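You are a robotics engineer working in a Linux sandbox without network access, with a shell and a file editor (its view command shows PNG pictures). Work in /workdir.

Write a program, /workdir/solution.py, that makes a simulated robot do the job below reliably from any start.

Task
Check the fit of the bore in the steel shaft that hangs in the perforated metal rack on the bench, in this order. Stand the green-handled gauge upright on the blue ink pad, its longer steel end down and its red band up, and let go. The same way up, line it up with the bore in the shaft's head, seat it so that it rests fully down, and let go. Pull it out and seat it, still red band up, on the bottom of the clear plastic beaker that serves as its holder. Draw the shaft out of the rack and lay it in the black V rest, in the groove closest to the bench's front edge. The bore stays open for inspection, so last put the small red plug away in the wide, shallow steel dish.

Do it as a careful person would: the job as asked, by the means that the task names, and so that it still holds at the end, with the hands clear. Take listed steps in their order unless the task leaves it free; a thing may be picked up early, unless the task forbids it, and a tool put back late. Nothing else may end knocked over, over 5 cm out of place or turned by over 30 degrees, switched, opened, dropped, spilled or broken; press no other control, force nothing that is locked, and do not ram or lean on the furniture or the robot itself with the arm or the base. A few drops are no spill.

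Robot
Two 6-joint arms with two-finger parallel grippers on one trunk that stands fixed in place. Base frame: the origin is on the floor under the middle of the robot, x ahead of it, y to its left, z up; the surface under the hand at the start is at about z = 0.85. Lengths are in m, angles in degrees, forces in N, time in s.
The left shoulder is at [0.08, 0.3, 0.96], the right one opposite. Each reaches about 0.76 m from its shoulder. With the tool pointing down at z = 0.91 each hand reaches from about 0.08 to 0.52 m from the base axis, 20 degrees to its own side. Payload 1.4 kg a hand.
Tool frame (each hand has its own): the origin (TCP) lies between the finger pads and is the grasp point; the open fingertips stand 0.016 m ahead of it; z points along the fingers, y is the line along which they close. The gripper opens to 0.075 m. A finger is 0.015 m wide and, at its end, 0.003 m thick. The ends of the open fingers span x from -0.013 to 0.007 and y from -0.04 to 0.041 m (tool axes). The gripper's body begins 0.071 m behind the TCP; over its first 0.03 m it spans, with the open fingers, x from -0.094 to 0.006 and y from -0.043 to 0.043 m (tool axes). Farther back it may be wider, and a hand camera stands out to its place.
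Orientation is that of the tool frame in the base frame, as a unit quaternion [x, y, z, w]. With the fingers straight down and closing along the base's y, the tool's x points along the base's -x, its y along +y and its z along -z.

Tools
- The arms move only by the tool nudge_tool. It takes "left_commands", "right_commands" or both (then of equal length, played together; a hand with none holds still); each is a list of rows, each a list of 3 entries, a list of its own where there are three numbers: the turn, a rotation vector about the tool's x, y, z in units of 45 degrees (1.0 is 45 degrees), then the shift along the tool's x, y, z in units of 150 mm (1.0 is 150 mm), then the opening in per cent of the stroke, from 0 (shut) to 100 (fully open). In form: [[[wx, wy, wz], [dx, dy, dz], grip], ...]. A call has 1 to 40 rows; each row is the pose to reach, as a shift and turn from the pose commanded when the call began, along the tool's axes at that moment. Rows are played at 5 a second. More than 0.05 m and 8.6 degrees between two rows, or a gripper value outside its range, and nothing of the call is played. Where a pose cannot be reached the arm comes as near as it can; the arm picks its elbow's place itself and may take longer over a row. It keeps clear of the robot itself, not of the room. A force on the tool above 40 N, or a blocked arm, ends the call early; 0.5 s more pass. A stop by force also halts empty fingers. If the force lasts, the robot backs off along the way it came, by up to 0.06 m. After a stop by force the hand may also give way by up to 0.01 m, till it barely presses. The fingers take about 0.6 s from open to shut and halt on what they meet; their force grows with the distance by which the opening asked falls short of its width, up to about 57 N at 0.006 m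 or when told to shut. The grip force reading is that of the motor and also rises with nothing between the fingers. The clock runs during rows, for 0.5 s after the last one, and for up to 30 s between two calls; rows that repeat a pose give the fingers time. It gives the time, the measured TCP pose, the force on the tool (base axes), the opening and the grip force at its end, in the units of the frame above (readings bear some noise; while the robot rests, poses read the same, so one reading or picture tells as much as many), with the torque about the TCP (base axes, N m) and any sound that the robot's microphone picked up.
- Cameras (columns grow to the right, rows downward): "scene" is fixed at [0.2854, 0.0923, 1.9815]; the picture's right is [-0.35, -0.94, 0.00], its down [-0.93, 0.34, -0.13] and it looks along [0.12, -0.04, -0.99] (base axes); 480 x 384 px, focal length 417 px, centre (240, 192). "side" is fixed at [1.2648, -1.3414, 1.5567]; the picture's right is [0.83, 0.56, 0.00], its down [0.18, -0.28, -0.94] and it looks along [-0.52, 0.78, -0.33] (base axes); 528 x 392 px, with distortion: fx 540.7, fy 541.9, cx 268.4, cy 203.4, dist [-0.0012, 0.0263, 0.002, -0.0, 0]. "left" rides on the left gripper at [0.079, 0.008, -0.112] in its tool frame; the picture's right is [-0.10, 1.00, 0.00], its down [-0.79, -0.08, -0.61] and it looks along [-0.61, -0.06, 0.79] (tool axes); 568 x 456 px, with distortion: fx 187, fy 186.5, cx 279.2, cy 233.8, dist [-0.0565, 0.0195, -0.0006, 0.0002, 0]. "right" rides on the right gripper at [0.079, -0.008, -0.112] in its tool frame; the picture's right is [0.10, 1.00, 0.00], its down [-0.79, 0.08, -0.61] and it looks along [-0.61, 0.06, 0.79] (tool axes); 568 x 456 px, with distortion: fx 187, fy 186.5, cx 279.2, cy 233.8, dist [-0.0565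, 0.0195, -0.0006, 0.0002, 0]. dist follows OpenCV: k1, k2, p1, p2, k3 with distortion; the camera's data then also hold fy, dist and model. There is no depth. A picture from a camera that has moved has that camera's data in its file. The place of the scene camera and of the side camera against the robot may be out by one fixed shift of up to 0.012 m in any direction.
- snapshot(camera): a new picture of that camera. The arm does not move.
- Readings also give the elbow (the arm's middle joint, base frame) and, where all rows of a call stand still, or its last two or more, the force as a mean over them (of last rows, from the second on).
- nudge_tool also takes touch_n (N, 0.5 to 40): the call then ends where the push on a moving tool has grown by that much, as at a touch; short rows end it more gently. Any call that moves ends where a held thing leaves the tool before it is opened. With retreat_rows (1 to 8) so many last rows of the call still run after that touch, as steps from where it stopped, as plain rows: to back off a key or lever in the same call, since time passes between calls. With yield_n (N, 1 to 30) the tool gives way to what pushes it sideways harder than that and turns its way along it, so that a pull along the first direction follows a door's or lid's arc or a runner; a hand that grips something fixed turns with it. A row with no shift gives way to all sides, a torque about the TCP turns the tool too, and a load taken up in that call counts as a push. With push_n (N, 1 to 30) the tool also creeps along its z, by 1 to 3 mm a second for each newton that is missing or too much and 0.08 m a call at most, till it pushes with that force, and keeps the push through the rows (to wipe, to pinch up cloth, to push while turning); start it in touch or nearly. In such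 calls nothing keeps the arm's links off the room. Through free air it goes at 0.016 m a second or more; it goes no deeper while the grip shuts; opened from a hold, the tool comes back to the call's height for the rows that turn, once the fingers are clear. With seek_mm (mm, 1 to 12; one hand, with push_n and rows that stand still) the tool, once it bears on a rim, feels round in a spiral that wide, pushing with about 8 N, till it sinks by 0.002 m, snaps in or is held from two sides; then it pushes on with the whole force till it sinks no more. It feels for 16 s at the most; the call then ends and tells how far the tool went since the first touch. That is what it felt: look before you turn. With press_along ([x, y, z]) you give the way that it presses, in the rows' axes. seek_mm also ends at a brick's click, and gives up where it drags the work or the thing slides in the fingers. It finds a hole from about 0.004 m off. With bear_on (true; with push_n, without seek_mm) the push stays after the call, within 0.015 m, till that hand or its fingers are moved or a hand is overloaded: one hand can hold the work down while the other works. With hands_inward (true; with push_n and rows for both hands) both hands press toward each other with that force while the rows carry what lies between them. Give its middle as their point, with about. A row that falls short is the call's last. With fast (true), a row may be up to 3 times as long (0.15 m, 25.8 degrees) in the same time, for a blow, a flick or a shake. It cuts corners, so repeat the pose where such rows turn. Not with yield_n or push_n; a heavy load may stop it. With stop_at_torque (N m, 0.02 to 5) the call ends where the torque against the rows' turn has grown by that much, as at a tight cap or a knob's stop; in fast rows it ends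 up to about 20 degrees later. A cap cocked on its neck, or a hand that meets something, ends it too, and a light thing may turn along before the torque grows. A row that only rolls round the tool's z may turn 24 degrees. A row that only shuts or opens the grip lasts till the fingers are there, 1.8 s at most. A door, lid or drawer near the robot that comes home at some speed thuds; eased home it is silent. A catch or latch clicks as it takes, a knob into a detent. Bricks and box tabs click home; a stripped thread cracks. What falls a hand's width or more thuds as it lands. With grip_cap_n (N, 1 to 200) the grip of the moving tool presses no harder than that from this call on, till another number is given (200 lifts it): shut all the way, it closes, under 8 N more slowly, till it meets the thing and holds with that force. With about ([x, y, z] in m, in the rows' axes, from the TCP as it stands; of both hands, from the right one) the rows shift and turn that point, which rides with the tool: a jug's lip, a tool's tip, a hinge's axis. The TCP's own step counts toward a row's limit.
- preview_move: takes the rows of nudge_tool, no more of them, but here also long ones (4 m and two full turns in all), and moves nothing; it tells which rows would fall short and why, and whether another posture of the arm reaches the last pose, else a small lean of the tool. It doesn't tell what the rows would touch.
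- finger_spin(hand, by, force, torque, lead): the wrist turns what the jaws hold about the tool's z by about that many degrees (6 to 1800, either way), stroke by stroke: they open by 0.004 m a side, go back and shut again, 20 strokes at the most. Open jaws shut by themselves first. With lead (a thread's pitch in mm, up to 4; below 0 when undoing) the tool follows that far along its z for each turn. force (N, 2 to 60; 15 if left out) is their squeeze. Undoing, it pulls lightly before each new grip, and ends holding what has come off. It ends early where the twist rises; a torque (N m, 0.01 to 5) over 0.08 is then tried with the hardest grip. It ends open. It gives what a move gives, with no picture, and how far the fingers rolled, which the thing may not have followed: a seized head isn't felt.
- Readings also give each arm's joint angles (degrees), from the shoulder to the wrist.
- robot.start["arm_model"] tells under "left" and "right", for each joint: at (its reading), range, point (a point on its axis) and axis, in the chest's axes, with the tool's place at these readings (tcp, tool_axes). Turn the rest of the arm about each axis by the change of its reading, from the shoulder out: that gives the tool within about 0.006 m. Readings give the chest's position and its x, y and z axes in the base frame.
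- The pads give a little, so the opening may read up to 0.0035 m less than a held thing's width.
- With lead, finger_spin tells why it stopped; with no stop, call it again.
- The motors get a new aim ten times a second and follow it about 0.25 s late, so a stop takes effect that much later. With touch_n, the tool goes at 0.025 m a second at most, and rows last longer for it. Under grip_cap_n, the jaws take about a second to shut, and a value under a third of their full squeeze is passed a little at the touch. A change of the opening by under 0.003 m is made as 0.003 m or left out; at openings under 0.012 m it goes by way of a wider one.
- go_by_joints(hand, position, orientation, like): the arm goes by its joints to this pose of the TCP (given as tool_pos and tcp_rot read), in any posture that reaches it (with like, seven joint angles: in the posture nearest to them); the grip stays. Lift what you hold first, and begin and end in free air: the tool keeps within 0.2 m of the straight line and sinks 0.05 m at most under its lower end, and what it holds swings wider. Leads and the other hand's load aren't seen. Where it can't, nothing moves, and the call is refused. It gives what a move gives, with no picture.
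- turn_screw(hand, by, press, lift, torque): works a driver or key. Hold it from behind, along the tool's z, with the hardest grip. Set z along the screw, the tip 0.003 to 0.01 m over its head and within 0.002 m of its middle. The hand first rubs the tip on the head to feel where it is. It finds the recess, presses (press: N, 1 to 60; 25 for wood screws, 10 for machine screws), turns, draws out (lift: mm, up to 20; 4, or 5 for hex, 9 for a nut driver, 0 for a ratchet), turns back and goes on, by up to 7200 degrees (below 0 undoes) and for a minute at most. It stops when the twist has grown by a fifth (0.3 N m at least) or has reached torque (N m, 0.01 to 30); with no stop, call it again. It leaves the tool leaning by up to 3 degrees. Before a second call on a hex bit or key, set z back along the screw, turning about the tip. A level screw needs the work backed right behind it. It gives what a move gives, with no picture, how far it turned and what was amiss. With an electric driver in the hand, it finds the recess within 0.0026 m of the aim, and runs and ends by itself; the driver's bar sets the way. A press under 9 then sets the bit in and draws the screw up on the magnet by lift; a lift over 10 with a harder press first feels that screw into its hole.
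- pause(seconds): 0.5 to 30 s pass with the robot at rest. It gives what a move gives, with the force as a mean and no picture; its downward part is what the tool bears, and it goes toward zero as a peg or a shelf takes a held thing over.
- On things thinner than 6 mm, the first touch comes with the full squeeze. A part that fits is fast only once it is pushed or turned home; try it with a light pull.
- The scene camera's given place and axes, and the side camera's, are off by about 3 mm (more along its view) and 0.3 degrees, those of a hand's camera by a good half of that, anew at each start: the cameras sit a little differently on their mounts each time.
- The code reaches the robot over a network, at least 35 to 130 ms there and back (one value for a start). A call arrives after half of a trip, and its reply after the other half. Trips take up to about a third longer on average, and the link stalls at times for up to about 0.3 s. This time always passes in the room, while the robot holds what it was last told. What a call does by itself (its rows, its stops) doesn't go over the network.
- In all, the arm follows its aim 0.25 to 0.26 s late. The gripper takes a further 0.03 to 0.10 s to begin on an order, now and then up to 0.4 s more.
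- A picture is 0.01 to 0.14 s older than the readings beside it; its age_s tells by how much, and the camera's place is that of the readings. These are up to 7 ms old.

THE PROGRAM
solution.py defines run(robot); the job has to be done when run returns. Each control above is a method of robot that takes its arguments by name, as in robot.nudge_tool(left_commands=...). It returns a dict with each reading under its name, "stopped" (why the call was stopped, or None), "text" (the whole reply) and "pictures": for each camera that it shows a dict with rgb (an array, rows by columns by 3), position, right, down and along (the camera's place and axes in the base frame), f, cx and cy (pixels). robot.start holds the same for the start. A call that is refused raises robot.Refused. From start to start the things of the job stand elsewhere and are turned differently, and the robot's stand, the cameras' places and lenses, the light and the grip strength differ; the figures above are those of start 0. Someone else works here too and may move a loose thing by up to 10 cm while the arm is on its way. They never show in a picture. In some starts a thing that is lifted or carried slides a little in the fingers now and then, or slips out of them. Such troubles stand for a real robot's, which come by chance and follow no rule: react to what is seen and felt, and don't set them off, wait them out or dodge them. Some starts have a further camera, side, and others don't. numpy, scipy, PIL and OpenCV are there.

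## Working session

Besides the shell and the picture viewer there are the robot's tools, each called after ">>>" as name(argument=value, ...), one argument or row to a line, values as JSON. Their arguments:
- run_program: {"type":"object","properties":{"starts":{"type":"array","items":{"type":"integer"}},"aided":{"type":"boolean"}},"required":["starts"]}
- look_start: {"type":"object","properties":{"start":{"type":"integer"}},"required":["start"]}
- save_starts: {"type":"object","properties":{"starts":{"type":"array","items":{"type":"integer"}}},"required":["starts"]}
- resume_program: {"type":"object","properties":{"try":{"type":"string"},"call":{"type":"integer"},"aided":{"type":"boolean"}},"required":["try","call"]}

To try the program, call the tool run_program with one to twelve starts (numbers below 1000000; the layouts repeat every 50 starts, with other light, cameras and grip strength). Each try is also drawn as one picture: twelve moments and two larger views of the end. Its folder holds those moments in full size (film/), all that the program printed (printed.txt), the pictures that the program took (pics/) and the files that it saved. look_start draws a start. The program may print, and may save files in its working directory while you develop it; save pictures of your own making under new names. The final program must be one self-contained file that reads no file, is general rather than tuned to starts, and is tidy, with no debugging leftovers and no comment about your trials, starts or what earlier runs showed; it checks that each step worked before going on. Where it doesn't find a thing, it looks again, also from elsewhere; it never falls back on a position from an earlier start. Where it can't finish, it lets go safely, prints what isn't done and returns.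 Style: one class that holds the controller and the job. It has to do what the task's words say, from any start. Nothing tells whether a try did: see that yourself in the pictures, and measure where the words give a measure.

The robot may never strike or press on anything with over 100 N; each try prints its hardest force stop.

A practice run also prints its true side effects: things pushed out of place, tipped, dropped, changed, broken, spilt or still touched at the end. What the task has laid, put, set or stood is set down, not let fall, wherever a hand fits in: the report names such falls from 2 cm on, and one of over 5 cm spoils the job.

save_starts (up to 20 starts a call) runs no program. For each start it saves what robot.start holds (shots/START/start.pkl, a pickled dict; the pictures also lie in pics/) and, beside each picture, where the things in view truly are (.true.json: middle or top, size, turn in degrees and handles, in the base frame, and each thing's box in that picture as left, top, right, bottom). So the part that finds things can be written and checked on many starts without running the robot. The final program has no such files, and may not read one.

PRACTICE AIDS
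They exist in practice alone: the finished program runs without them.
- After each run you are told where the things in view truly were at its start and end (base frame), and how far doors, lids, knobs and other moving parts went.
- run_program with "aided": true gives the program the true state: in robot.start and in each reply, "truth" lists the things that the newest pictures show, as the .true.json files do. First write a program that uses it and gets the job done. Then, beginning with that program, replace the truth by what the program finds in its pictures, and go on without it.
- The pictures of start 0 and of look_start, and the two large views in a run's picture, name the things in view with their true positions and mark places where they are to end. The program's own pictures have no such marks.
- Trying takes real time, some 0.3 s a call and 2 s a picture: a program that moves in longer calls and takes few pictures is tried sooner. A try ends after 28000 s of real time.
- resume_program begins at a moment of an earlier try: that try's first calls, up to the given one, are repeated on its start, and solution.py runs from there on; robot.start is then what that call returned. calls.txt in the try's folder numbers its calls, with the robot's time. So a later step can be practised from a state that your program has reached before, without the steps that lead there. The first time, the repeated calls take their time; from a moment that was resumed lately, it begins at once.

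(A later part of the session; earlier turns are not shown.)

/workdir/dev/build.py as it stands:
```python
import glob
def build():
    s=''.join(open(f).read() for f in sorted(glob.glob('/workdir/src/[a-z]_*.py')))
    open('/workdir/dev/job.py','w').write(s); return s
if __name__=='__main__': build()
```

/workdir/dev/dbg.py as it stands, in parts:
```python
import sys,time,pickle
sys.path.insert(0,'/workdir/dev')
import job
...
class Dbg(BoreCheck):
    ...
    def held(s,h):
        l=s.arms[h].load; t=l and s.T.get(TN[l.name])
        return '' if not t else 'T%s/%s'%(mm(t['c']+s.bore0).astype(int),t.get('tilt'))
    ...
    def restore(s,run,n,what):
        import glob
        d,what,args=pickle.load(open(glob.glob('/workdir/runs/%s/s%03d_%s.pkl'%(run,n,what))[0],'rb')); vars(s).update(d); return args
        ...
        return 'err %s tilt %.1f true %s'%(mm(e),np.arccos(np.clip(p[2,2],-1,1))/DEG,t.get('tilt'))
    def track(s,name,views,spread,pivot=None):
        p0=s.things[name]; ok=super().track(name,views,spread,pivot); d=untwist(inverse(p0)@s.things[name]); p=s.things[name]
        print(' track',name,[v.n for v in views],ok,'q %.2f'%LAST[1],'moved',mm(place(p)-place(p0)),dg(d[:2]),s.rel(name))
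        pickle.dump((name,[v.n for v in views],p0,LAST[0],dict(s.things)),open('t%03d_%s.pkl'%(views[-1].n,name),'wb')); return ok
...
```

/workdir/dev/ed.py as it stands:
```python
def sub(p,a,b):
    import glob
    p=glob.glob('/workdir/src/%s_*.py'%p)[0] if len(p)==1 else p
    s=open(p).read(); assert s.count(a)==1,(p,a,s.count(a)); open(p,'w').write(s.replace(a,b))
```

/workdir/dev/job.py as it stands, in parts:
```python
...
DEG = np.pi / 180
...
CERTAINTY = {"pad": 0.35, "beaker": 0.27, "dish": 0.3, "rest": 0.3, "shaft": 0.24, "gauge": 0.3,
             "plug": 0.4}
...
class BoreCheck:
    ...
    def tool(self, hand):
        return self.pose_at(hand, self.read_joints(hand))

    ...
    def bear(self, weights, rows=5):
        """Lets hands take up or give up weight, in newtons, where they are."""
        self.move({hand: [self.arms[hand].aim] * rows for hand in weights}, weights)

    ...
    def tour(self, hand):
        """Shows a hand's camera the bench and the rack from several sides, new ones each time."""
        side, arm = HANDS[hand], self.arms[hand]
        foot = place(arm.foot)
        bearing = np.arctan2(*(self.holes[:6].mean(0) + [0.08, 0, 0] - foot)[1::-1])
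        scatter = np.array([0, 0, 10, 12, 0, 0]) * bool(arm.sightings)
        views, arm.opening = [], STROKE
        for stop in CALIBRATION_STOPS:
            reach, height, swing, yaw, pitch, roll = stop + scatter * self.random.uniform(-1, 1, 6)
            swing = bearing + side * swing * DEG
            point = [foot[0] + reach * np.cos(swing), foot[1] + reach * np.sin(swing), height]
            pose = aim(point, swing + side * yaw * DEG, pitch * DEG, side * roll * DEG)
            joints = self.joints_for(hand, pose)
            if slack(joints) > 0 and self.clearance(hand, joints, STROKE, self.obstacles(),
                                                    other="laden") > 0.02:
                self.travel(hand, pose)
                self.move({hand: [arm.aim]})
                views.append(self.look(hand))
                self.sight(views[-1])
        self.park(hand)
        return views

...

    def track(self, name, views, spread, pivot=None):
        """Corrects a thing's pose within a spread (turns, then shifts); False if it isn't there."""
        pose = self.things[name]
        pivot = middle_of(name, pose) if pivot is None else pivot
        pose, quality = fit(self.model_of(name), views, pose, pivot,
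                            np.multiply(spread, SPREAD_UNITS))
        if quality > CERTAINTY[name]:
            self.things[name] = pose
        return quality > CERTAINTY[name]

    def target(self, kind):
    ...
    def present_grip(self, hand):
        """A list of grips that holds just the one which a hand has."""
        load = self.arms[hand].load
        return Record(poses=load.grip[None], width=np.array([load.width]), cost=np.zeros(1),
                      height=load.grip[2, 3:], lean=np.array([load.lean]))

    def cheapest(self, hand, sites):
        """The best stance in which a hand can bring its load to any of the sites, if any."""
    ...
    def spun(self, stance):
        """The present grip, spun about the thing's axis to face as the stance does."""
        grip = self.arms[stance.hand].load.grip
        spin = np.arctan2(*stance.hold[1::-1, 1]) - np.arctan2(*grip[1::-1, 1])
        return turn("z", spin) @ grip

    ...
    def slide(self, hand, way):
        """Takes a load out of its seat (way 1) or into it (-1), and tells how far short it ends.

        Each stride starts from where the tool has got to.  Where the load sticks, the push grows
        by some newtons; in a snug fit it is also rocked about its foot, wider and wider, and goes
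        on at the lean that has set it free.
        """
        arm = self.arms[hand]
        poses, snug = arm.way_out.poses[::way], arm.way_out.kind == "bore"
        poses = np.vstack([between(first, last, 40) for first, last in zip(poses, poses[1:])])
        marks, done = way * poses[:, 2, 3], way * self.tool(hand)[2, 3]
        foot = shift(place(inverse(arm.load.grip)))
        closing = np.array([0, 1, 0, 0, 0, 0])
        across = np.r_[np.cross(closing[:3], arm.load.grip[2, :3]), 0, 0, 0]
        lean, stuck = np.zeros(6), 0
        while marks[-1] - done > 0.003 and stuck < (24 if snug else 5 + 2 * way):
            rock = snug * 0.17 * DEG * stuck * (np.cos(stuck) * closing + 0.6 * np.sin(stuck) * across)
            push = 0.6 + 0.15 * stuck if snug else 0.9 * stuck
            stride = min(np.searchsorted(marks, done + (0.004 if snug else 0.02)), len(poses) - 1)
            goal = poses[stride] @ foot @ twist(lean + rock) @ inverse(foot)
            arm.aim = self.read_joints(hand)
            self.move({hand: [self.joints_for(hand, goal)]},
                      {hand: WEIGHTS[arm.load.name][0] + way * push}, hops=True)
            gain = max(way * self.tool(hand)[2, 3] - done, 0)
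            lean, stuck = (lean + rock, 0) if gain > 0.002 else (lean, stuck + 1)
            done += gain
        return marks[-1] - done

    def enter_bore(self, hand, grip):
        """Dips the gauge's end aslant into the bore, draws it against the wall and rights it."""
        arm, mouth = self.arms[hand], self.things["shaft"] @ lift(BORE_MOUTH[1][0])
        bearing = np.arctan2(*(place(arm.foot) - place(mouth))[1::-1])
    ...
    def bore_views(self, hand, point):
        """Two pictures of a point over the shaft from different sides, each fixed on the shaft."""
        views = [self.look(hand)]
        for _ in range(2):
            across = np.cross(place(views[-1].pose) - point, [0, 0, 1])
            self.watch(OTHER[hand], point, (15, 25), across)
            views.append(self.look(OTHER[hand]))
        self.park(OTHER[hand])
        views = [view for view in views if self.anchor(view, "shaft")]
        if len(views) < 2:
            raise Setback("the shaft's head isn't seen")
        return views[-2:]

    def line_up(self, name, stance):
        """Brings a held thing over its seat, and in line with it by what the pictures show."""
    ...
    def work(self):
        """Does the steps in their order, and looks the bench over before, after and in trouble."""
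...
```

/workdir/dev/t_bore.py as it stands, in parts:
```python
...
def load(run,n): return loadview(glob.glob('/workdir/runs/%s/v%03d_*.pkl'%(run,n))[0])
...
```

>>> resume_program(
  try="025_start3",
  call=69,
  aided=true,
)

```text
start 3: the program ran to its end; ended at 207 s after 29 calls; force stops 0; side effects: plug gauge is still touched; picture: runs/029_start3/film.png
truly, at the start (base frame, m): green plug gauge middle [0.447, -0.07, 0.863], turned -90.0 degrees; ink pad top [0.377, -0.42, 0.864], turned -74.0 degrees; shaft bore at A4 top [0.65, -0.018, 0.999], turned -90.0 degrees; beaker top [0.352, -0.235, 0.854], turned 178.0 degrees; steel shaft middle [0.65, -0.018, 0.948], turned -16.0 degrees; black V rest front groove top [0.61, -0.35, 0.868], turned -90.0 degrees; red bore plug middle [0.432, 0.012, 0.867], turned 112.0 degrees; steel parts dish middle [0.399, 0.203, 0.871], turned 21.0 degrees; plastic beaker middle [0.352, -0.235, 0.893], turned 178.0 degrees; ink pad middle [0.412, -0.41, 0.858], turned -74.0 degrees; left bench drawer middle [0.483, 0.42, 0.74], slid to 0.0 (shut 0.0, open 0.34); right bench drawer middle [0.483, -0.479, 0.74], slid to 0.0 (shut 0.0, open 0.34); leak tester start button middle [0.61, 0.478, 0.886], slid to -0.0 (shut 0.0, open 0.004); leak tester power switch middle [0.607, 0.527, 0.879], turned to 0.0 degrees (shut 0.0, open 90.0)
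truly, at the end (base frame, m): green plug gauge middle [0.646, -0.018, 1.089], turned -158.0 degrees; ink pad top [0.377, -0.42, 0.864], turned -74.0 degrees; shaft bore at A4 top [0.648, -0.018, 0.999], turned -90.0 degrees; beaker top [0.352, -0.235, 0.854], turned 178.0 degrees; steel shaft middle [0.649, -0.018, 0.948], turned -16.0 degrees; black V rest front groove top [0.61, -0.35, 0.868], turned -90.0 degrees; red bore plug middle [0.432, 0.012, 0.867], turned 112.0 degrees; steel parts dish middle [0.399, 0.203, 0.871], turned 21.0 degrees; clamp wedge bolt middle [0.82, 0.34, 1.138], slid to 0.0 (shut 0.0, open 0.072); plastic beaker middle [0.352, -0.235, 0.893], turned 178.0 degrees; leak tester power switch middle [0.607, 0.527, 0.879], turned to 0.0 degrees (shut 0.0, open 90.0); wire brush middle [1.01, 0.05, 0.87], turned -87.0 degrees; leak tester start button middle [0.61, 0.478, 0.886], slid to -0.0 (shut 0.0, open 0.004); inspection stamp middle [0.905, -0.305, 0.887], turned -90.0 degrees; laser marker door middle [0.69, 0.709, 1.061], turned to 0.0 degrees (shut 0.0, open 115.0)
truly, parts that move: left bench drawer slides from 0 (shut) to 340 (open) mm: 0 at the start, 0 to 0 on the way, 0 at the end; right bench drawer slides from 0 (shut) to 340 (open) mm: 0 at the start, 0 to 0 on the way, 0 at the end; leak tester start button slides from 0 (shut) to 4 (open) mm: -0 at the start, -0 to -0 on the way, -0 at the end; leak tester power switch turns from 0 (shut) to 90 (open) degrees: 0 at the start, 0 to 0 on the way, 0 at the end; clamp wedge bolt slides from 0 (shut) to 72 (open) mm: 0 at the start, 0 to 0 on the way, 0 at the end; laser marker door turns from 0 (shut) to 115 (open) degrees: 0 at the start, 0 to 0 on the way, 0 at the end
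```

```bash
cd /workdir; dev/zs 029_start3
```

```text
    8 11/8 11/8 06/9 06/9 03/9 03/2 02/1 02/1
RESULT cap 20 22.8 0.018 [ 652.6 -14.2 1117. ] T[ 651 -14 1102]/1
    1 02/1
RESULT cap 10 11.9 0.018 [ 652.6 -13.7 1117. ] T[ 651 -14 1102]/1
    1 02/1
RESULT cap 6 5.8 0.018 [ 652.6 -13.9 1117. ] T[ 651 -14 1102]/1
    1 02/1
RESULT cap 4 6.0 0.018 [ 652.7 -13.9 1117. ] T[ 651 -14 1102]/1
    1 02/1
RESULT cap 3 5.6 0.018 [ 652.7 -13.9 1117. ] T[ 651 -14 1102]/1
    1 02/1
RESULT cap 2 5.5 0.018 [ 652.7 -13.9 1117. ] T[ 651 -14 1102]/1
    1 02/1
RESULT cap 1.5 5.9 0.018 [ 652.8 -13.8 1117. ] T[ 651 -14 1102]/1
    1 02/1
RESULT cap 1 5.5 0.018 [ 652.5 -13.6 1117.5] T[ 651 -14 1102]/1
    13 01/2 01/1 98/1 98/2 98/2 95/1 94/2 94/1 90/1 90/2 90/1 89/1 89/1
RESULT cap 1 5.2 0.018 [ 653.8 -15.6 1106.3] T[ 651 -13 1089]/1
    1 89/1
RESULT cap 200 53.7 0.018 [ 653.7 -15.7 1106.3] T[ 651 -13 1089]/1
```

```bash
cd /workdir/dev; export OMP_NUM_THREADS=1; cat > /tmp/e.py <<'E'
import sys; sys.path.insert(0,'/workdir/dev')
from ed import sub
sub('e','''    def track(self, name, views, spread, pivot=None):
        """Corrects a thing's pose within a spread (turns, then shifts); False if it isn't there."""
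''','''    def track(self, name, views, spread, pivot=None, least=0.0):
        """Corrects a thing's pose within a spread of turns and shifts, and tells how well it fits.

        A fit that is uncertain, or no better than the least asked, changes nothing and gives 0.
        """
''')
sub('e','''        if quality > CERTAINTY[name]:
            self.things[name] = pose
        return quality > CERTAINTY[name]
''','''        if quality <= max(CERTAINTY[name], least):
            return 0.0
        self.things[name] = pose
        return quality
''')
sub('g','''        load = self.arms[hand].load
        spread = np.array([1.2, 5, 1.2, 5, 3, 4])
        if not any(self.track(load.name, views, spread * scale, self.tool(hand))
                   for scale in (1, 3)):
''','''        load, quality = self.arms[hand].load, 0.0
        for spread in (0, 0, 0, 5, 3, 4), (1, 5, 1, 5, 2, 4), (2, 15, 2, 15, 4, 12):
            quality = self.track(load.name, views, spread, self.tool(hand), 1.15 * quality) or quality
        if not quality:
''')
sub('g','''        """Two pictures of a point over the shaft from different sides, each fixed on the shaft."""''','''        """Pictures of a point over the shaft from different sides, each fixed on the shaft."""''')
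sub('g','return views[-2:]','return views')
sub('g','''        lean, stuck = np.zeros(6), 0
        while marks[-1] - done > 0.003 and stuck < (24 if snug else 5 + 2 * way):
            rock = snug * 0.17 * DEG * stuck * (np.cos(stuck) * closing + 0.6 * np.sin(stuck) * across)
            push = 0.6 + 0.15 * stuck if snug else 0.9 * stuck
''','''        lean, stuck, push = np.zeros(6), 0, 1.0 * snug
        while marks[-1] - done > 0.003 and stuck < (44 if snug else 5 + 2 * way):
            rock = snug * 0.18 * DEG * (stuck % 22) * (np.cos(stuck) * closing
                                                       + 0.6 * np.sin(stuck) * across)
''')
sub('g','''            lean, stuck = (lean + rock, 0) if gain > 0.002 else (lean, stuck + 1)
            done += gain
''','''            done += gain
            if gain > 0.002:
                lean, stuck, push = lean + rock, 0, max(0.6 * push, snug)
            else:
                stuck, push = stuck + 1, min(push + (0.3 if snug else 0.9), 5.5)
''')
sub('dbg.py','''    def track(s,name,views,spread,pivot=None):
        p0=s.things[name]; ok=super().track(name,views,spread,pivot);''','''    def track(s,name,views,spread,pivot=None,least=0):
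        p0=s.things[name]; ok=super().track(name,views,spread,pivot,least)
        if least and not ok: print('   no better %.2f'%LAST[1]); return ok
       ''')
sub('dbg.py',"[v.n for v in views],ok,'q","[v.n for v in views],bool(ok),'q")
E
python /tmp/e.py; python build.py; sed -n '/def track/,/def locate/p' dbg.py | head; cat > ../solution.py <<'E'
import sys,os; sys.path.insert(0,'/workdir/dev')
from dbg import *
import traceback
def run(robot):
    J=Dbg(robot); name,stance=J.restore('025_start3',58,'line_up'); h=stance.hand; arm=J.arms[h]
    for off,tilt in [((0,0),(0,0)),((0,0),(0,0)),((0,0),(0,0)),((0,0),(0,0))]:
      try:
        J.verbose=False; J.line_up(name,stance); print('TRIAL',off,tilt)
        arm.way_out=Record(poses=stance.site.path@J.spun(stance),kind='bore'); J.verbose=True
        J.enter_bore(h,J.spun(stance)); r=J.slide(h,-1); J.bear({h:-1.0}); J.bear({h:2.6}); print('RESULT short %.1f'%(1e3*r),J.held(h)); n=J.ncall
        r=J.slide(h,1); J.bear({h:2.6},2); print('RESULT out %.1f'%(1e3*r),J.ncall-n,J.held(h))
      except Exception: print(traceback.format_exc()); break
E
```

```text
    def track(s,name,views,spread,pivot=None,least=0):
        p0=s.things[name]; ok=super().track(name,views,spread,pivot,least)
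        if least and not ok: print('   no better %.2f'%LAST[1]); return ok
        d=untwist(inverse(p0)@s.things[name]); p=s.things[name]
        print(' track',name,[v.n for v in views],bool(ok),'q %.2f'%LAST[1],'moved',mm(place(p)-place(p0)),dg(d[:2]),s.rel(name))
        pickle.dump((name,[v.n for v in views],p0,LAST[0],dict(s.things)),open('t%03d_%s.pkl'%(views[-1].n,name),'wb')); return ok
    def locate(s,name,views):
```

>>> resume_program(
  try="025_start3",
  call=58,
  aided=true,
)

```text
start 3: the program ran to its end; ended at 371 s after 162 calls; force stops 0; side effects: plug gauge is still touched; picture: runs/030_start3/film.png
truly, at the start (base frame, m): green plug gauge middle [0.447, -0.07, 0.863], turned -90.0 degrees; ink pad top [0.377, -0.42, 0.864], turned -74.0 degrees; shaft bore at A4 top [0.65, -0.018, 0.999], turned -90.0 degrees; beaker top [0.352, -0.235, 0.854], turned 178.0 degrees; steel shaft middle [0.65, -0.018, 0.948], turned -16.0 degrees; black V rest front groove top [0.61, -0.35, 0.868], turned -90.0 degrees; red bore plug middle [0.432, 0.012, 0.867], turned 112.0 degrees; steel parts dish middle [0.399, 0.203, 0.871], turned 21.0 degrees; plastic beaker middle [0.352, -0.235, 0.893], turned 178.0 degrees; ink pad middle [0.412, -0.41, 0.858], turned -74.0 degrees; left bench drawer middle [0.483, 0.42, 0.74], slid to 0.0 (shut 0.0, open 0.34); right bench drawer middle [0.483, -0.479, 0.74], slid to 0.0 (shut 0.0, open 0.34); leak tester start button middle [0.61, 0.478, 0.886], slid to -0.0 (shut 0.0, open 0.004); leak tester power switch middle [0.607, 0.527, 0.879], turned to 0.0 degrees (shut 0.0, open 90.0)
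truly, at the end (base frame, m): green plug gauge middle [0.65, -0.02, 1.115], turned -157.0 degrees; ink pad top [0.377, -0.42, 0.864], turned -74.0 degrees; shaft bore at A4 top [0.649, -0.019, 0.999], turned -87.0 degrees; beaker top [0.352, -0.235, 0.854], turned 178.0 degrees; steel shaft middle [0.649, -0.019, 0.948], turned -13.0 degrees; black V rest front groove top [0.61, -0.35, 0.868], turned -90.0 degrees; red bore plug middle [0.432, 0.012, 0.867], turned 112.0 degrees; steel parts dish middle [0.399, 0.203, 0.871], turned 21.0 degrees; clamp wedge bolt middle [0.82, 0.34, 1.138], slid to 0.0 (shut 0.0, open 0.072); leak tester power switch middle [0.607, 0.527, 0.879], turned to 0.0 degrees (shut 0.0, open 90.0); plastic beaker middle [0.352, -0.235, 0.893], turned 178.0 degrees; wire brush middle [1.01, 0.05, 0.87], turned -87.0 degrees; laser marker door middle [0.69, 0.709, 1.061], turned to 0.0 degrees (shut 0.0, open 115.0)
truly, parts that move: left bench drawer slides from 0 (shut) to 340 (open) mm: 0 at the start, 0 to 0 on the way, 0 at the end; right bench drawer slides from 0 (shut) to 340 (open) mm: 0 at the start, 0 to 0 on the way, 0 at the end; leak tester start button slides from 0 (shut) to 4 (open) mm: -0 at the start, -0 to -0 on the way, -0 at the end; leak tester power switch turns from 0 (shut) to 90 (open) degrees: 0 at the start, 0 to 0 on the way, 0 at the end; clamp wedge bolt slides from 0 (shut) to 72 (open) mm: 0 at the start, 0 to 0 on the way, 0 at the end; laser marker door turns from 0 (shut) to 115 (open) degrees: 0 at the start, 0 to 0 on the way, 0 at the end
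```

```bash
cd /workdir; dev/zs 030_start3 'TRIAL|RESULT|track gauge|Setback|Error|no better'
```

```text
track gauge [14, 15, 16] True q 0.39 moved [-0.9 0.9 -2.5] [0. 0.] err [-0.3 1.2 -0.5] tilt 0.3 true 0
no better 0.41
no better 0.41
TRIAL (0, 0) (0, 0)
    13 09/7 12/7 07/7 06/7 04/7 99/1 94/0 86/0 81/0 75/0 69/0 68/0 68/0
RESULT short 0.8 T[ 655 -13 1068]/0
    10 72/0 76/0 79/0 83/0 86/0 87/0 95/0 03/0 19/2 13/1
RESULT out 1.4 10 T[ 655 -13 1113]/1
track gauge [17, 18, 19] True q 0.38 moved [-0.7 1.3 -0.8] [0. 0.] err [-0.5 0.6 -1.9] tilt 0.1 true 0
no better 0.42
no better 0.41
TRIAL (0, 0) (0, 0)
    12 09/7 11/7 07/7 06/7 04/7 99/1 94/0 86/0 77/0 71/0 68/0 68/0
RESULT short 1.9 T[ 655 -13 1068]/0
    25 68/0 68/0 69/0 69/0 71/0 80/0 83/0 83/1 83/1 83/1 83/0 83/0 93/1 94/1 94/1 94/1 94/1 95/1 95/2 96/2 96/2 97/0 10/1 35/3 25/1
RESULT out -13.2 25 T[ 656 -13 1125]/1
track gauge [20, 21, 22] True q 0.37 moved [0.5 2.2 1.1] [-0. -0.] err [ 0. 1.9 -1.3] tilt 0.3 true 0
no better 0.41
no better 0.41
TRIAL (0, 0) (0, 0)
    22 11/7 06/8 06/8 04/8 05/1 03/1 00/1 00/1 00/1 00/2 00/2 00/2 99/1 92/1 89/1 86/1 82/1 78/1 74/1 70/1 68/1 68/1
RESULT short 1.1 T[ 656 -13 1068]/1
    13 68/0 70/0 74/0 76/0 78/0 80/0 85/0 89/0 93/0 00/1 08/1 24/2 16/1
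RESULT out -3.0 13 T[ 655 -16 1116]/1
track gauge [23, 24, 25] True q 0.37 moved [-0.3 0.4 0.5] [-0. 0.] err [-0.3 2.8 -0.4] tilt 0.1 true 1
no better 0.40
no better 0.41
TRIAL (0, 0) (0, 0)
    12 09/7 11/7 07/8 07/8 05/8 02/0 94/0 86/0 75/0 68/0 68/0 68/0
RESULT short 0.2 T[ 654 -14 1068]/0
    12 71/0 73/0 74/0 78/0 82/0 84/0 87/0 91/0 96/0 07/1 25/2 15/1
RESULT out -4.9 12 T[ 655 -15 1115]/1
```

```bash
cd /workdir; cat > dev/drive_full.py <<'E'
import sys,os; sys.path.insert(0,'/workdir/dev')
from dbg import *
import traceback
def run(robot):
    job.ROUNDS=4
    J=Dbg(robot)
    try: J.work()
    except Exception: print(traceback.format_exc())
    print('END real %.0f'%(time.time()-J.t0))
E
cp dev/drive_full.py solution.py
```

```text
(no output)
```

>>> run_program(
  starts=[0,3,12,5],
  aided=true,
)

```text
start 0: the program ran to its end; ended at 636 s after 356 calls; force stops 0; side effects: none; picture: runs/031_start0/film.png
truly, at the start (base frame, m): green plug gauge middle [0.447, 0.03, 0.863], turned -90.0 degrees; ink pad top [0.459, -0.286, 0.864], turned -101.0 degrees; shaft bore at A4 top [0.65, 0.082, 0.999], turned -90.0 degrees; beaker top [0.373, -0.048, 0.854], turned -59.0 degrees; steel shaft middle [0.65, 0.082, 0.948], turned -16.0 degrees; black V rest front groove top [0.61, -0.25, 0.868], turned -90.0 degrees; red bore plug middle [0.457, 0.109, 0.867], turned 150.0 degrees; steel parts dish middle [0.42, 0.237, 0.871], turned 101.0 degrees; ink pad middle [0.495, -0.293, 0.858], turned -101.0 degrees; right bench drawer middle [0.483, -0.379, 0.74], slid to 0.0 (shut 0.0, open 0.34); plastic beaker middle [0.373, -0.048, 0.893], turned -59.0 degrees; left bench drawer middle [0.483, 0.52, 0.74], slid to 0.0 (shut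 0.0, open 0.34); leak tester start button middle [0.61, 0.578, 0.886], slid to -0.0 (shut 0.0, open 0.004); leak tester power switch middle [0.607, 0.627, 0.879], turned to 0.0 degrees (shut 0.0, open 90.0); route card middle [0.66, -0.6, 0.85], turned -86.0 degrees
truly, at the end (base frame, m): green plug gauge middle [0.372, -0.043, 0.922], turned 38.0 degrees; ink pad top [0.459, -0.286, 0.864], turned -101.0 degrees; shaft bore at A4 top [0.61, -0.296, 0.888], turned 178.0 degrees; beaker top [0.373, -0.048, 0.854], turned -59.0 degrees; steel shaft middle [0.61, -0.245, 0.888], turned 180.0 degrees; black V rest front groove top [0.61, -0.25, 0.868], turned -90.0 degrees; red bore plug middle [0.422, 0.237, 0.881], turned 164.0 degrees; steel parts dish middle [0.42, 0.237, 0.871], turned 101.0 degrees; leak tester start button middle [0.61, 0.578, 0.886], slid to -0.0 (shut 0.0, open 0.004); leak tester power switch middle [0.607, 0.627, 0.879], turned to 0.0 degrees (shut 0.0, open 90.0)
truly, parts that move: right bench drawer slides from 0 (shut) to 340 (open) mm: 0 at the start, 0 to 0 on the way, 0 at the end; left bench drawer slides from 0 (shut) to 340 (open) mm: 0 at the start, 0 to 0 on the way, 0 at the end; leak tester start button slides from 0 (shut) to 4 (open) mm: -0 at the start, -0 to -0 on the way, -0 at the end; leak tester power switch turns from 0 (shut) to 90 (open) degrees: 0 at the start, 0 to 0 on the way, 0 at the end; clamp wedge bolt slides from 0 (shut) to 72 (open) mm: 0 at the start, 0 to 0 on the way, 0 at the end; red sealing clamp turns from 0 (shut) to 100 (open) degrees: 100 at the start, 100 to 100 on the way, 100 at the end

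start 3: the program ran to its end; ended at 619 s after 334 calls; force stops 0; side effects: none; picture: runs/031_start3/film.png
truly, at the start (base frame, m): green plug gauge middle [0.447, -0.07, 0.863], turned -90.0 degrees; ink pad top [0.377, -0.42, 0.864], turned -74.0 degrees; shaft bore at A4 top [0.65, -0.018, 0.999], turned -90.0 degrees; beaker top [0.352, -0.235, 0.854], turned 178.0 degrees; steel shaft middle [0.65, -0.018, 0.948], turned -16.0 degrees; black V rest front groove top [0.61, -0.35, 0.868], turned -90.0 degrees; red bore plug middle [0.432, 0.012, 0.867], turned 112.0 degrees; steel parts dish middle [0.399, 0.203, 0.871], turned 21.0 degrees; plastic beaker middle [0.352, -0.235, 0.893], turned 178.0 degrees; ink pad middle [0.412, -0.41, 0.858], turned -74.0 degrees; left bench drawer middle [0.483, 0.42, 0.74], slid to 0.0 (shut 0.0, open 0.34); right bench drawer middle [0.483, -0.479, 0.74], slid to 0.0 (shut 0.0, open 0.34); leak tester start button middle [0.61, 0.478, 0.886], slid to -0.0 (shut 0.0, open 0.004); leak tester power switch middle [0.607, 0.527, 0.879], turned to 0.0 degrees (shut 0.0, open 90.0)
truly, at the end (base frame, m): green plug gauge middle [0.343, -0.234, 0.922], turned 122.0 degrees; ink pad top [0.377, -0.42, 0.864], turned -74.0 degrees; shaft bore at A4 top [0.61, -0.398, 0.888], turned 180.0 degrees; beaker top [0.352, -0.235, 0.854], turned 178.0 degrees; steel shaft middle [0.609, -0.347, 0.888], turned -179.0 degrees; black V rest front groove top [0.61, -0.35, 0.868], turned -90.0 degrees; red bore plug middle [0.399, 0.206, 0.881], turned 134.0 degrees; steel parts dish middle [0.399, 0.203, 0.871], turned 21.0 degrees; ink pad middle [0.412, -0.41, 0.858], turned -74.0 degrees; plastic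 beaker middle [0.352, -0.235, 0.892], turned 178.0 degrees; leak tester power switch middle [0.607, 0.527, 0.879], turned to 0.0 degrees (shut 0.0, open 90.0); leak tester start button middle [0.61, 0.478, 0.886], slid to -0.0 (shut 0.0, open 0.004)
truly, parts that move: left bench drawer slides from 0 (shut) to 340 (open) mm: 0 at the start, 0 to 0 on the way, 0 at the end; right bench drawer slides from 0 (shut) to 340 (open) mm: 0 at the start, 0 to 0 on the way, 0 at the end; leak tester start button slides from 0 (shut) to 4 (open) mm: -0 at the start, -0 to -0 on the way, -0 at the end; leak tester power switch turns from 0 (shut) to 90 (open) degrees: 0 at the start, 0 to 0 on the way, 0 at the end; laser marker door turns from 0 (shut) to 115 (open) degrees: 0 at the start, 0 to 0 on the way, 0 at the end; clamp wedge bolt slides from 0 (shut) to 72 (open) mm: 0 at the start, 0 to 0 on the way, 0 at the end; red sealing clamp turns from 0 (shut) to 100 (open) degrees: 100 at the start, 100 to 100 on the way, 100 at the end

start 12: the program ran to its end; ended at 499 s after 252 calls; force stops 0; side effects: none; picture: runs/031_start12/film.png
truly, at the start (base frame, m): green plug gauge middle [0.497, -0.07, 0.863], turned -90.0 degrees; ink pad top [0.568, -0.358, 0.864], turned 132.0 degrees; shaft bore at A4 top [0.7, -0.018, 0.999], turned -90.0 degrees; beaker top [0.572, -0.168, 0.854], turned -77.0 degrees; steel shaft middle [0.7, -0.018, 0.948], turned -16.0 degrees; black V rest front groove top [0.66, -0.35, 0.868], turned -90.0 degrees; red bore plug middle [0.516, -0.013, 0.867], turned 128.0 degrees; steel parts dish middle [0.521, 0.257, 0.871], turned 0.0 degrees; ink pad middle [0.541, -0.382, 0.858], turned 132.0 degrees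; plastic beaker middle [0.572, -0.168, 0.893], turned -77.0 degrees; left bench drawer middle [0.533, 0.42, 0.74], slid to 0.0 (shut 0.0, open 0.34); right bench drawer middle [0.533, -0.479, 0.74], slid to 0.0 (shut 0.0, open 0.34); leak tester start button middle [0.66, 0.478, 0.886], slid to -0.0 (shut 0.0, open 0.004); leak tester power switch middle [0.657, 0.527, 0.879], turned to 0.0 degrees (shut 0.0, open 90.0)
truly, at the end (base frame, m): green plug gauge middle [0.821, 0.019, 0.999], turned -137.0 degrees; ink pad top [0.568, -0.358, 0.864], turned 132.0 degrees; shaft bore at A4 top [0.7, -0.018, 0.999], turned -90.0 degrees; beaker top [0.572, -0.168, 0.854], turned -77.0 degrees; steel shaft middle [0.7, -0.018, 0.948], turned -16.0 degrees; black V rest front groove top [0.66, -0.35, 0.868], turned -90.0 degrees; red bore plug middle [0.516, -0.013, 0.867], turned 128.0 degrees; steel parts dish middle [0.521, 0.257, 0.871], turned 0.0 degrees; ink pad middle [0.541, -0.382, 0.858], turned 132.0 degrees
truly, parts that move: left bench drawer slides from 0 (shut) to 340 (open) mm: 0 at the start, 0 to 0 on the way, 0 at the end; right bench drawer slides from 0 (shut) to 340 (open) mm: 0 at the start, 0 to 0 on the way, 0 at the end; leak tester start button slides from 0 (shut) to 4 (open) mm: -0 at the start, -0 to -0 on the way, -0 at the end; leak tester power switch turns from 0 (shut) to 90 (open) degrees: 0 at the start, 0 to 0 on the way, 0 at the end; clamp wedge bolt slides from 0 (shut) to 72 (open) mm: 0 at the start, 0 to 0 on the way, 0 at the end; red sealing clamp turns from 0 (shut) to 100 (open) degrees: 100 at the start, 100 to 100 on the way, 100 at the end

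start 5: the program ran to its end; ended at 535 s after 348 calls; force stops 0; side effects: bench shaft is still touched; picture: runs/031_start5/film.png
truly, at the start (base frame, m): green plug gauge middle [0.447, -0.07, 0.863], turned -90.0 degrees; ink pad top [0.419, -0.377, 0.864], turned 105.0 degrees; shaft bore at A4 top [0.65, -0.018, 0.999], turned -90.0 degrees; beaker top [0.526, -0.23, 0.854], turned -2.0 degrees; steel shaft middle [0.65, -0.018, 0.948], turned -16.0 degrees; black V rest front groove top [0.61, -0.35, 0.868], turned -90.0 degrees; red bore plug middle [0.561, 0.064, 0.867], turned 39.0 degrees; steel parts dish middle [0.385, 0.083, 0.871], turned -82.0 degrees; ink pad middle [0.384, -0.386, 0.858], turned 105.0 degrees; plastic beaker middle [0.526, -0.23, 0.893], turned -2.0 degrees; left bench drawer middle [0.483, 0.42, 0.74], slid to 0.0 (shut 0.0, open 0.34); right bench drawer middle [0.483, -0.479, 0.74], slid to 0.0 (shut 0.0, open 0.34); leak tester start button middle [0.61, 0.478, 0.886], slid to -0.0 (shut 0.0, open 0.004); leak tester power switch middle [0.607, 0.527, 0.879], turned to 0.0 degrees (shut 0.0, open 90.0)
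truly, at the end (base frame, m): green plug gauge middle [0.532, -0.23, 0.922], turned -78.0 degrees; ink pad top [0.419, -0.377, 0.864], turned 105.0 degrees; shaft bore at A4 top [0.502, -0.674, 1.123], turned 145.0 degrees; beaker top [0.526, -0.23, 0.854], turned -2.0 degrees; steel shaft middle [0.5, -0.674, 1.072], turned -141.0 degrees; black V rest front groove top [0.61, -0.35, 0.868], turned -90.0 degrees; red bore plug middle [0.561, 0.064, 0.867], turned 39.0 degrees; steel parts dish middle [0.384, 0.083, 0.871], turned -83.0 degrees; route card middle [0.66, -0.7, 0.85], turned -86.0 degrees; ink pad middle [0.384, -0.386, 0.858], turned 105.0 degrees; right bench drawer middle [0.483, -0.479, 0.74], slid to 0.0 (shut 0.0, open 0.34); kitchen scale tare button middle [0.764, -0.855, 0.869], slid to -0.0 (shut 0.0, open 0.002); kitchen scale middle [0.85, -0.8, 0.859], turned -90.0 degrees; laser marker door middle [0.69, 0.709, 1.061], turned to 0.0 degrees (shut 0.0, open 115.0)
truly, parts that move: left bench drawer slides from 0 (shut) to 340 (open) mm: 0 at the start, 0 to 0 on the way, 0 at the end; right bench drawer slides from 0 (shut) to 340 (open) mm: 0 at the start, 0 to 0 on the way, 0 at the end; leak tester start button slides from 0 (shut) to 4 (open) mm: -0 at the start, -0 to -0 on the way, -0 at the end; leak tester power switch turns from 0 (shut) to 90 (open) degrees: 0 at the start, 0 to 0 on the way, 0 at the end; laser marker door turns from 0 (shut) to 115 (open) degrees: 0 at the start, 0 to 0 on the way, 0 at the end; clamp wedge bolt slides from 0 (shut) to 72 (open) mm: 0 at the start, 0 to 0 on the way, 0 at the end; red sealing clamp turns from 0 (shut) to 100 (open) degrees: 100 at the start, 100 to 100 on the way, 100 at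 the end; kitchen scale tare button slides from 0 (shut) to 2 (open) mm: -0 at the start, -0 to -0 on the way, -0 at the end
```

```bash
cd /workdir; PAT='^PLAN\|^Setback\|^All\|^Not\|False\|Error\|!!\|^END' W=130 dev/ls_ 031
```

```text
#### 031_start0 #356 t636.1
PLAN gauge pad r:bench g 77 l 150 p 60 q5 19 q6 48 | r:pad g 77 l 150 p 30 q5 58 q6 -82 1.4s
PLAN gauge pad r:pad g 77 l 150 p 30 q5 58 q6 -83 0.7s
PLAN gauge bore l:pad g128 l 0 p -0 q5 29 q6 1 | l:bore g128 l 0 p 0 q5 3 q6 1 1.2s
PLAN gauge bore l:bore g130 l 0 p -0 q5 2 q6 1 0.6s
 track shaft [15] False q 0.00 moved [0. 0. 0.] [0. 0.] err [0.4 -0.6 0.] tilt 0.0 true 0
PLAN gauge beaker l:bore g128 l 10 p 10 q5 3 q6 2 | l:beaker g128 l 10 p 10 q5 27 q6 7 1.2s
PLAN gauge beaker l:beaker g128 l 10 p 10 q5 27 q6 7 0.7s
 track beaker [21, 22] False q 0.04 moved [0. 0. 0.] [0. 0.] err [-0.5 -1.4 0.] tilt 0.0 true 0
PLAN shaft rest l:rack g161 l 10 p 10 q5 2 q6 2 | l:air g161 l 10 p 10 q5 18 q6 5 | r:air g 93 l 0 p -0 q5 -46 q6 7 | r:rest g 93 
PLAN shaft rest l:air g161 l 10 p 10 q5 29 q6 7 | r:air g 93 l 0 p -0 q5 -46 q6 7 | r:rest g 93 l 0 p 68 q5 -2 q6 97 0.7s
PLAN shaft rest r:rest g 91 l 0 p 67 q5 -2 q6 97 0.4s
PLAN plug dish l:bench g 22 l 80 p 80 q5 -1 q6 -2 | l:dish g 22 l 80 p 80 q5 -0 q6 -1 1.1s
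PLAN plug dish l:dish g 21 l 80 p 80 q5 -0 q6 -1 0.4s
 locate shaft False q [0.16 0.16 0.16 0.16] n 10 10s
 locate shaft False q [0.22 0.2 0.19 0.18] n 10 12s
 locate shaft False q [0.18 0.17 0.15 0.15] n 10 9s
Not seen at the end: the shaft.
END real 741
#### 031_start12 #252 t498.9
PLAN gauge pad r:bench g 77 l 150 p 60 q5 18 q6 29 | r:pad g 77 l 150 p 30 q5 -57 q6 105 1.1s
PLAN gauge pad r:pad g 74 l 150 p 30 q5 -56 q6 105 0.4s
PLAN gauge bore r:pad g128 l 0 p 0 q5 -35 q6 1 | r:bore g128 l 0 p 0 q5 5 q6 1 0.7s
PLAN gauge bore r:bore g126 l 0 p 0 q5 5 q6 1 0.4s
 track shaft [14] False q 0.00 moved [0. 0. 0.] [0. 0.] err [-0.1 0.2 0.] tilt 0.0 true 0
 track shaft [17] False q 0.00 moved [0. 0. 0.] [0. 0.] err [-0.1 0.2 0.] tilt 0.0 true 0
 track gauge [20, 21] False q 0.10 moved [0. 0. 0.] [0. 0.] err [-121.1 -36.8 68.5] tilt 0.0 true 90
 track gauge [22] False q 0.17 moved [0. 0. 0.] [0. 0.] err [-121.1 -36.8 68.5] tilt 0.0 true 90
Setback: the gauge isn't where it should be.
PLAN gauge bore None 0.4s
Setback: no grip serves to bring the gauge there.
PLAN gauge bore None 0.7s
Setback: no grip serves to bring the gauge there.
 locate gauge False q [0.19 0.19 0.17 0.16] n 26 15s
Setback: the gauge isn't seen.
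Not done: seat the gauge in the shaft's bore.
Not done: seat the gauge in the beaker.
Not done: lay the shaft in the V rest's front groove.
Not done: put the plug in the dish.
Not seen at the end: the gauge.
END real 622
#### 031_start3 #334 t618.7
PLAN gauge pad r:bench g 77 l 150 p 60 q5 15 q6 33 | r:pad g 77 l 150 p 30 q5 -62 q6 92 1.2s
PLAN gauge pad r:pad g 77 l 150 p 30 q5 -62 q6 91 0.4s
PLAN gauge bore r:pad g 82 l 10 p 10 q5 57 q6 19 | r:bore g 82 l 10 p 10 q5 1 q6 3 1.0s
PLAN gauge bore r:bore g 81 l 10 p 10 q5 2 q6 3 0.6s
PLAN gauge beaker l:bore g128 l 0 p 0 q5 6 q6 -1 | l:beaker g128 l 0 p -0 q5 69 q6 -1 1.1s
PLAN gauge beaker l:beaker g129 l 0 p -0 q5 69 q6 -2 0.5s
 track beaker [22, 23] False q 0.24 moved [0. 0. 0.] [0. 0.] err [-0.6 0.3 0.] tilt 0.0 true 0
 track gauge [25, 26] False q 0.25 moved [0. 0. 0.] [0. 0.] err [5.7 2.7 0.5] tilt 0.0 true 0
PLAN shaft rest l:rack g160 l 10 p 10 q5 -4 q6 -2 | l:air g160 l 10 p 10 q5 23 q6 3 | r:air g100 l -10 p-10 q5 -35 q6 9 | r:rest g
PLAN shaft rest l:air g161 l 10 p 10 q5 23 q6 2 | r:air g100 l -10 p-10 q5 -35 q6 9 | r:rest g100 l -10 p 59 q5 3 q6 84 0.7s
PLAN shaft rest r:rest g 97 l -10 p 59 q5 3 q6 84 0.4s
PLAN plug dish l:bench g 21 l 70 p 70 q5 2 q6 -1 | l:dish g 21 l 70 p 70 q5 2 q6 -1 0.9s
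PLAN plug dish l:dish g 22 l 70 p 70 q5 2 q6 -1 0.4s
 locate shaft False q [0.21 0.17 0.13 0.12] n 10 11s
 locate shaft False q [0.19 0.18 0.18 0.17] n 10 12s
 locate shaft False q [0.19 0.19 0.17 0.16] n 10 9s
Not seen at the end: the shaft.
END real 731
#### 031_start5 #348 t535.4
PLAN gauge pad r:bench g 77 l 150 p 60 q5 16 q6 30 | r:pad g 77 l 150 p 30 q5 -60 q6 84 1.9s
PLAN gauge pad r:pad g 76 l 150 p 30 q5 -60 q6 84 0.6s
 #37 !! nudge_tool a move ended early: stopped in row 13 (right hand): the held thing left the tool; the commanded pose is now the
Setback: a move ended early: stopped in row 13 (right hand): the held thing left the tool; the commanded pose is now the measured 
PLAN gauge pad r:bench g 76 l 160 p 70 q5 18 q6 61 | r:pad g 76 l 160 p 20 q5 -70 q6 78 1.7s
PLAN gauge pad r:pad g 74 l 160 p 20 q5 -69 q6 78 0.5s
PLAN gauge bore r:pad g128 l 0 p -0 q5 -67 q6 -0 | r:bore g128 l 0 p 0 q5 4 q6 -0 0.8s
PLAN gauge bore r:bore g126 l 0 p 0 q5 4 q6 -0 0.5s
 track shaft [22] False q 0.00 moved [0. 0. 0.] [0. 0.] err [-0.1 0.4 0.] tilt 0.0 true 0
PLAN gauge beaker r:bore g128 l 0 p 0 q5 4 q6 -0 | r:beaker g128 l 0 p 0 q5 45 q6 -0 1.0s
PLAN gauge beaker r:beaker g128 l 0 p -0 q5 45 q6 -1 0.6s
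 track gauge [30, 31] False q 0.27 moved [0. 0. 0.] [0. 0.] err [-4.5 -1.3 0.5] tilt 0.0 true 0
PLAN shaft rest l:rack g161 l 10 p 10 q5 -0 q6 1 | l:air g161 l 10 p 10 q5 32 q6 8 | r:air g 93 l 0 p -0 q5 -40 q6 -0 | r:rest g 9
PLAN shaft rest l:air g162 l 10 p 10 q5 28 q6 7 | r:air g 93 l 0 p -0 q5 -45 q6 -0 | r:rest g 93 l 0 p 67 q5 -4 q6 79 0.6s
PLAN shaft rest r:rest g 95 l 0 p 68 q5 -4 q6 79 0.4s
 track shaft [35, 36] False q 0.20 moved [0. 0. 0.] [0. -0.] err [-2.1 1.6 6.8] tilt 89.4 true 90
 track shaft [35, 36] False q 0.21 moved [0. 0. 0.] [0. -0.] err [-2.1 1.6 6.8] tilt 89.4 true 90
Setback: the shaft doesn't go down.
 locate gauge False q [0.26 0.25 0.24 0.22] n 26 7s
PLAN shaft rest None 0.3s
Setback: there is no room to put the shaft aside.
PLAN gauge beaker None 0.6s
Setback: no grip serves to bring the gauge there.
Setback: there is no room to put the shaft aside.
Setback: there is no room to put the shaft aside.
Setback: there is no room to put the shaft aside.
Not done: seat the gauge in the beaker.
Not done: lay the shaft in the V rest's front groove.
Not done: put the plug in the dish.
END real 607
```

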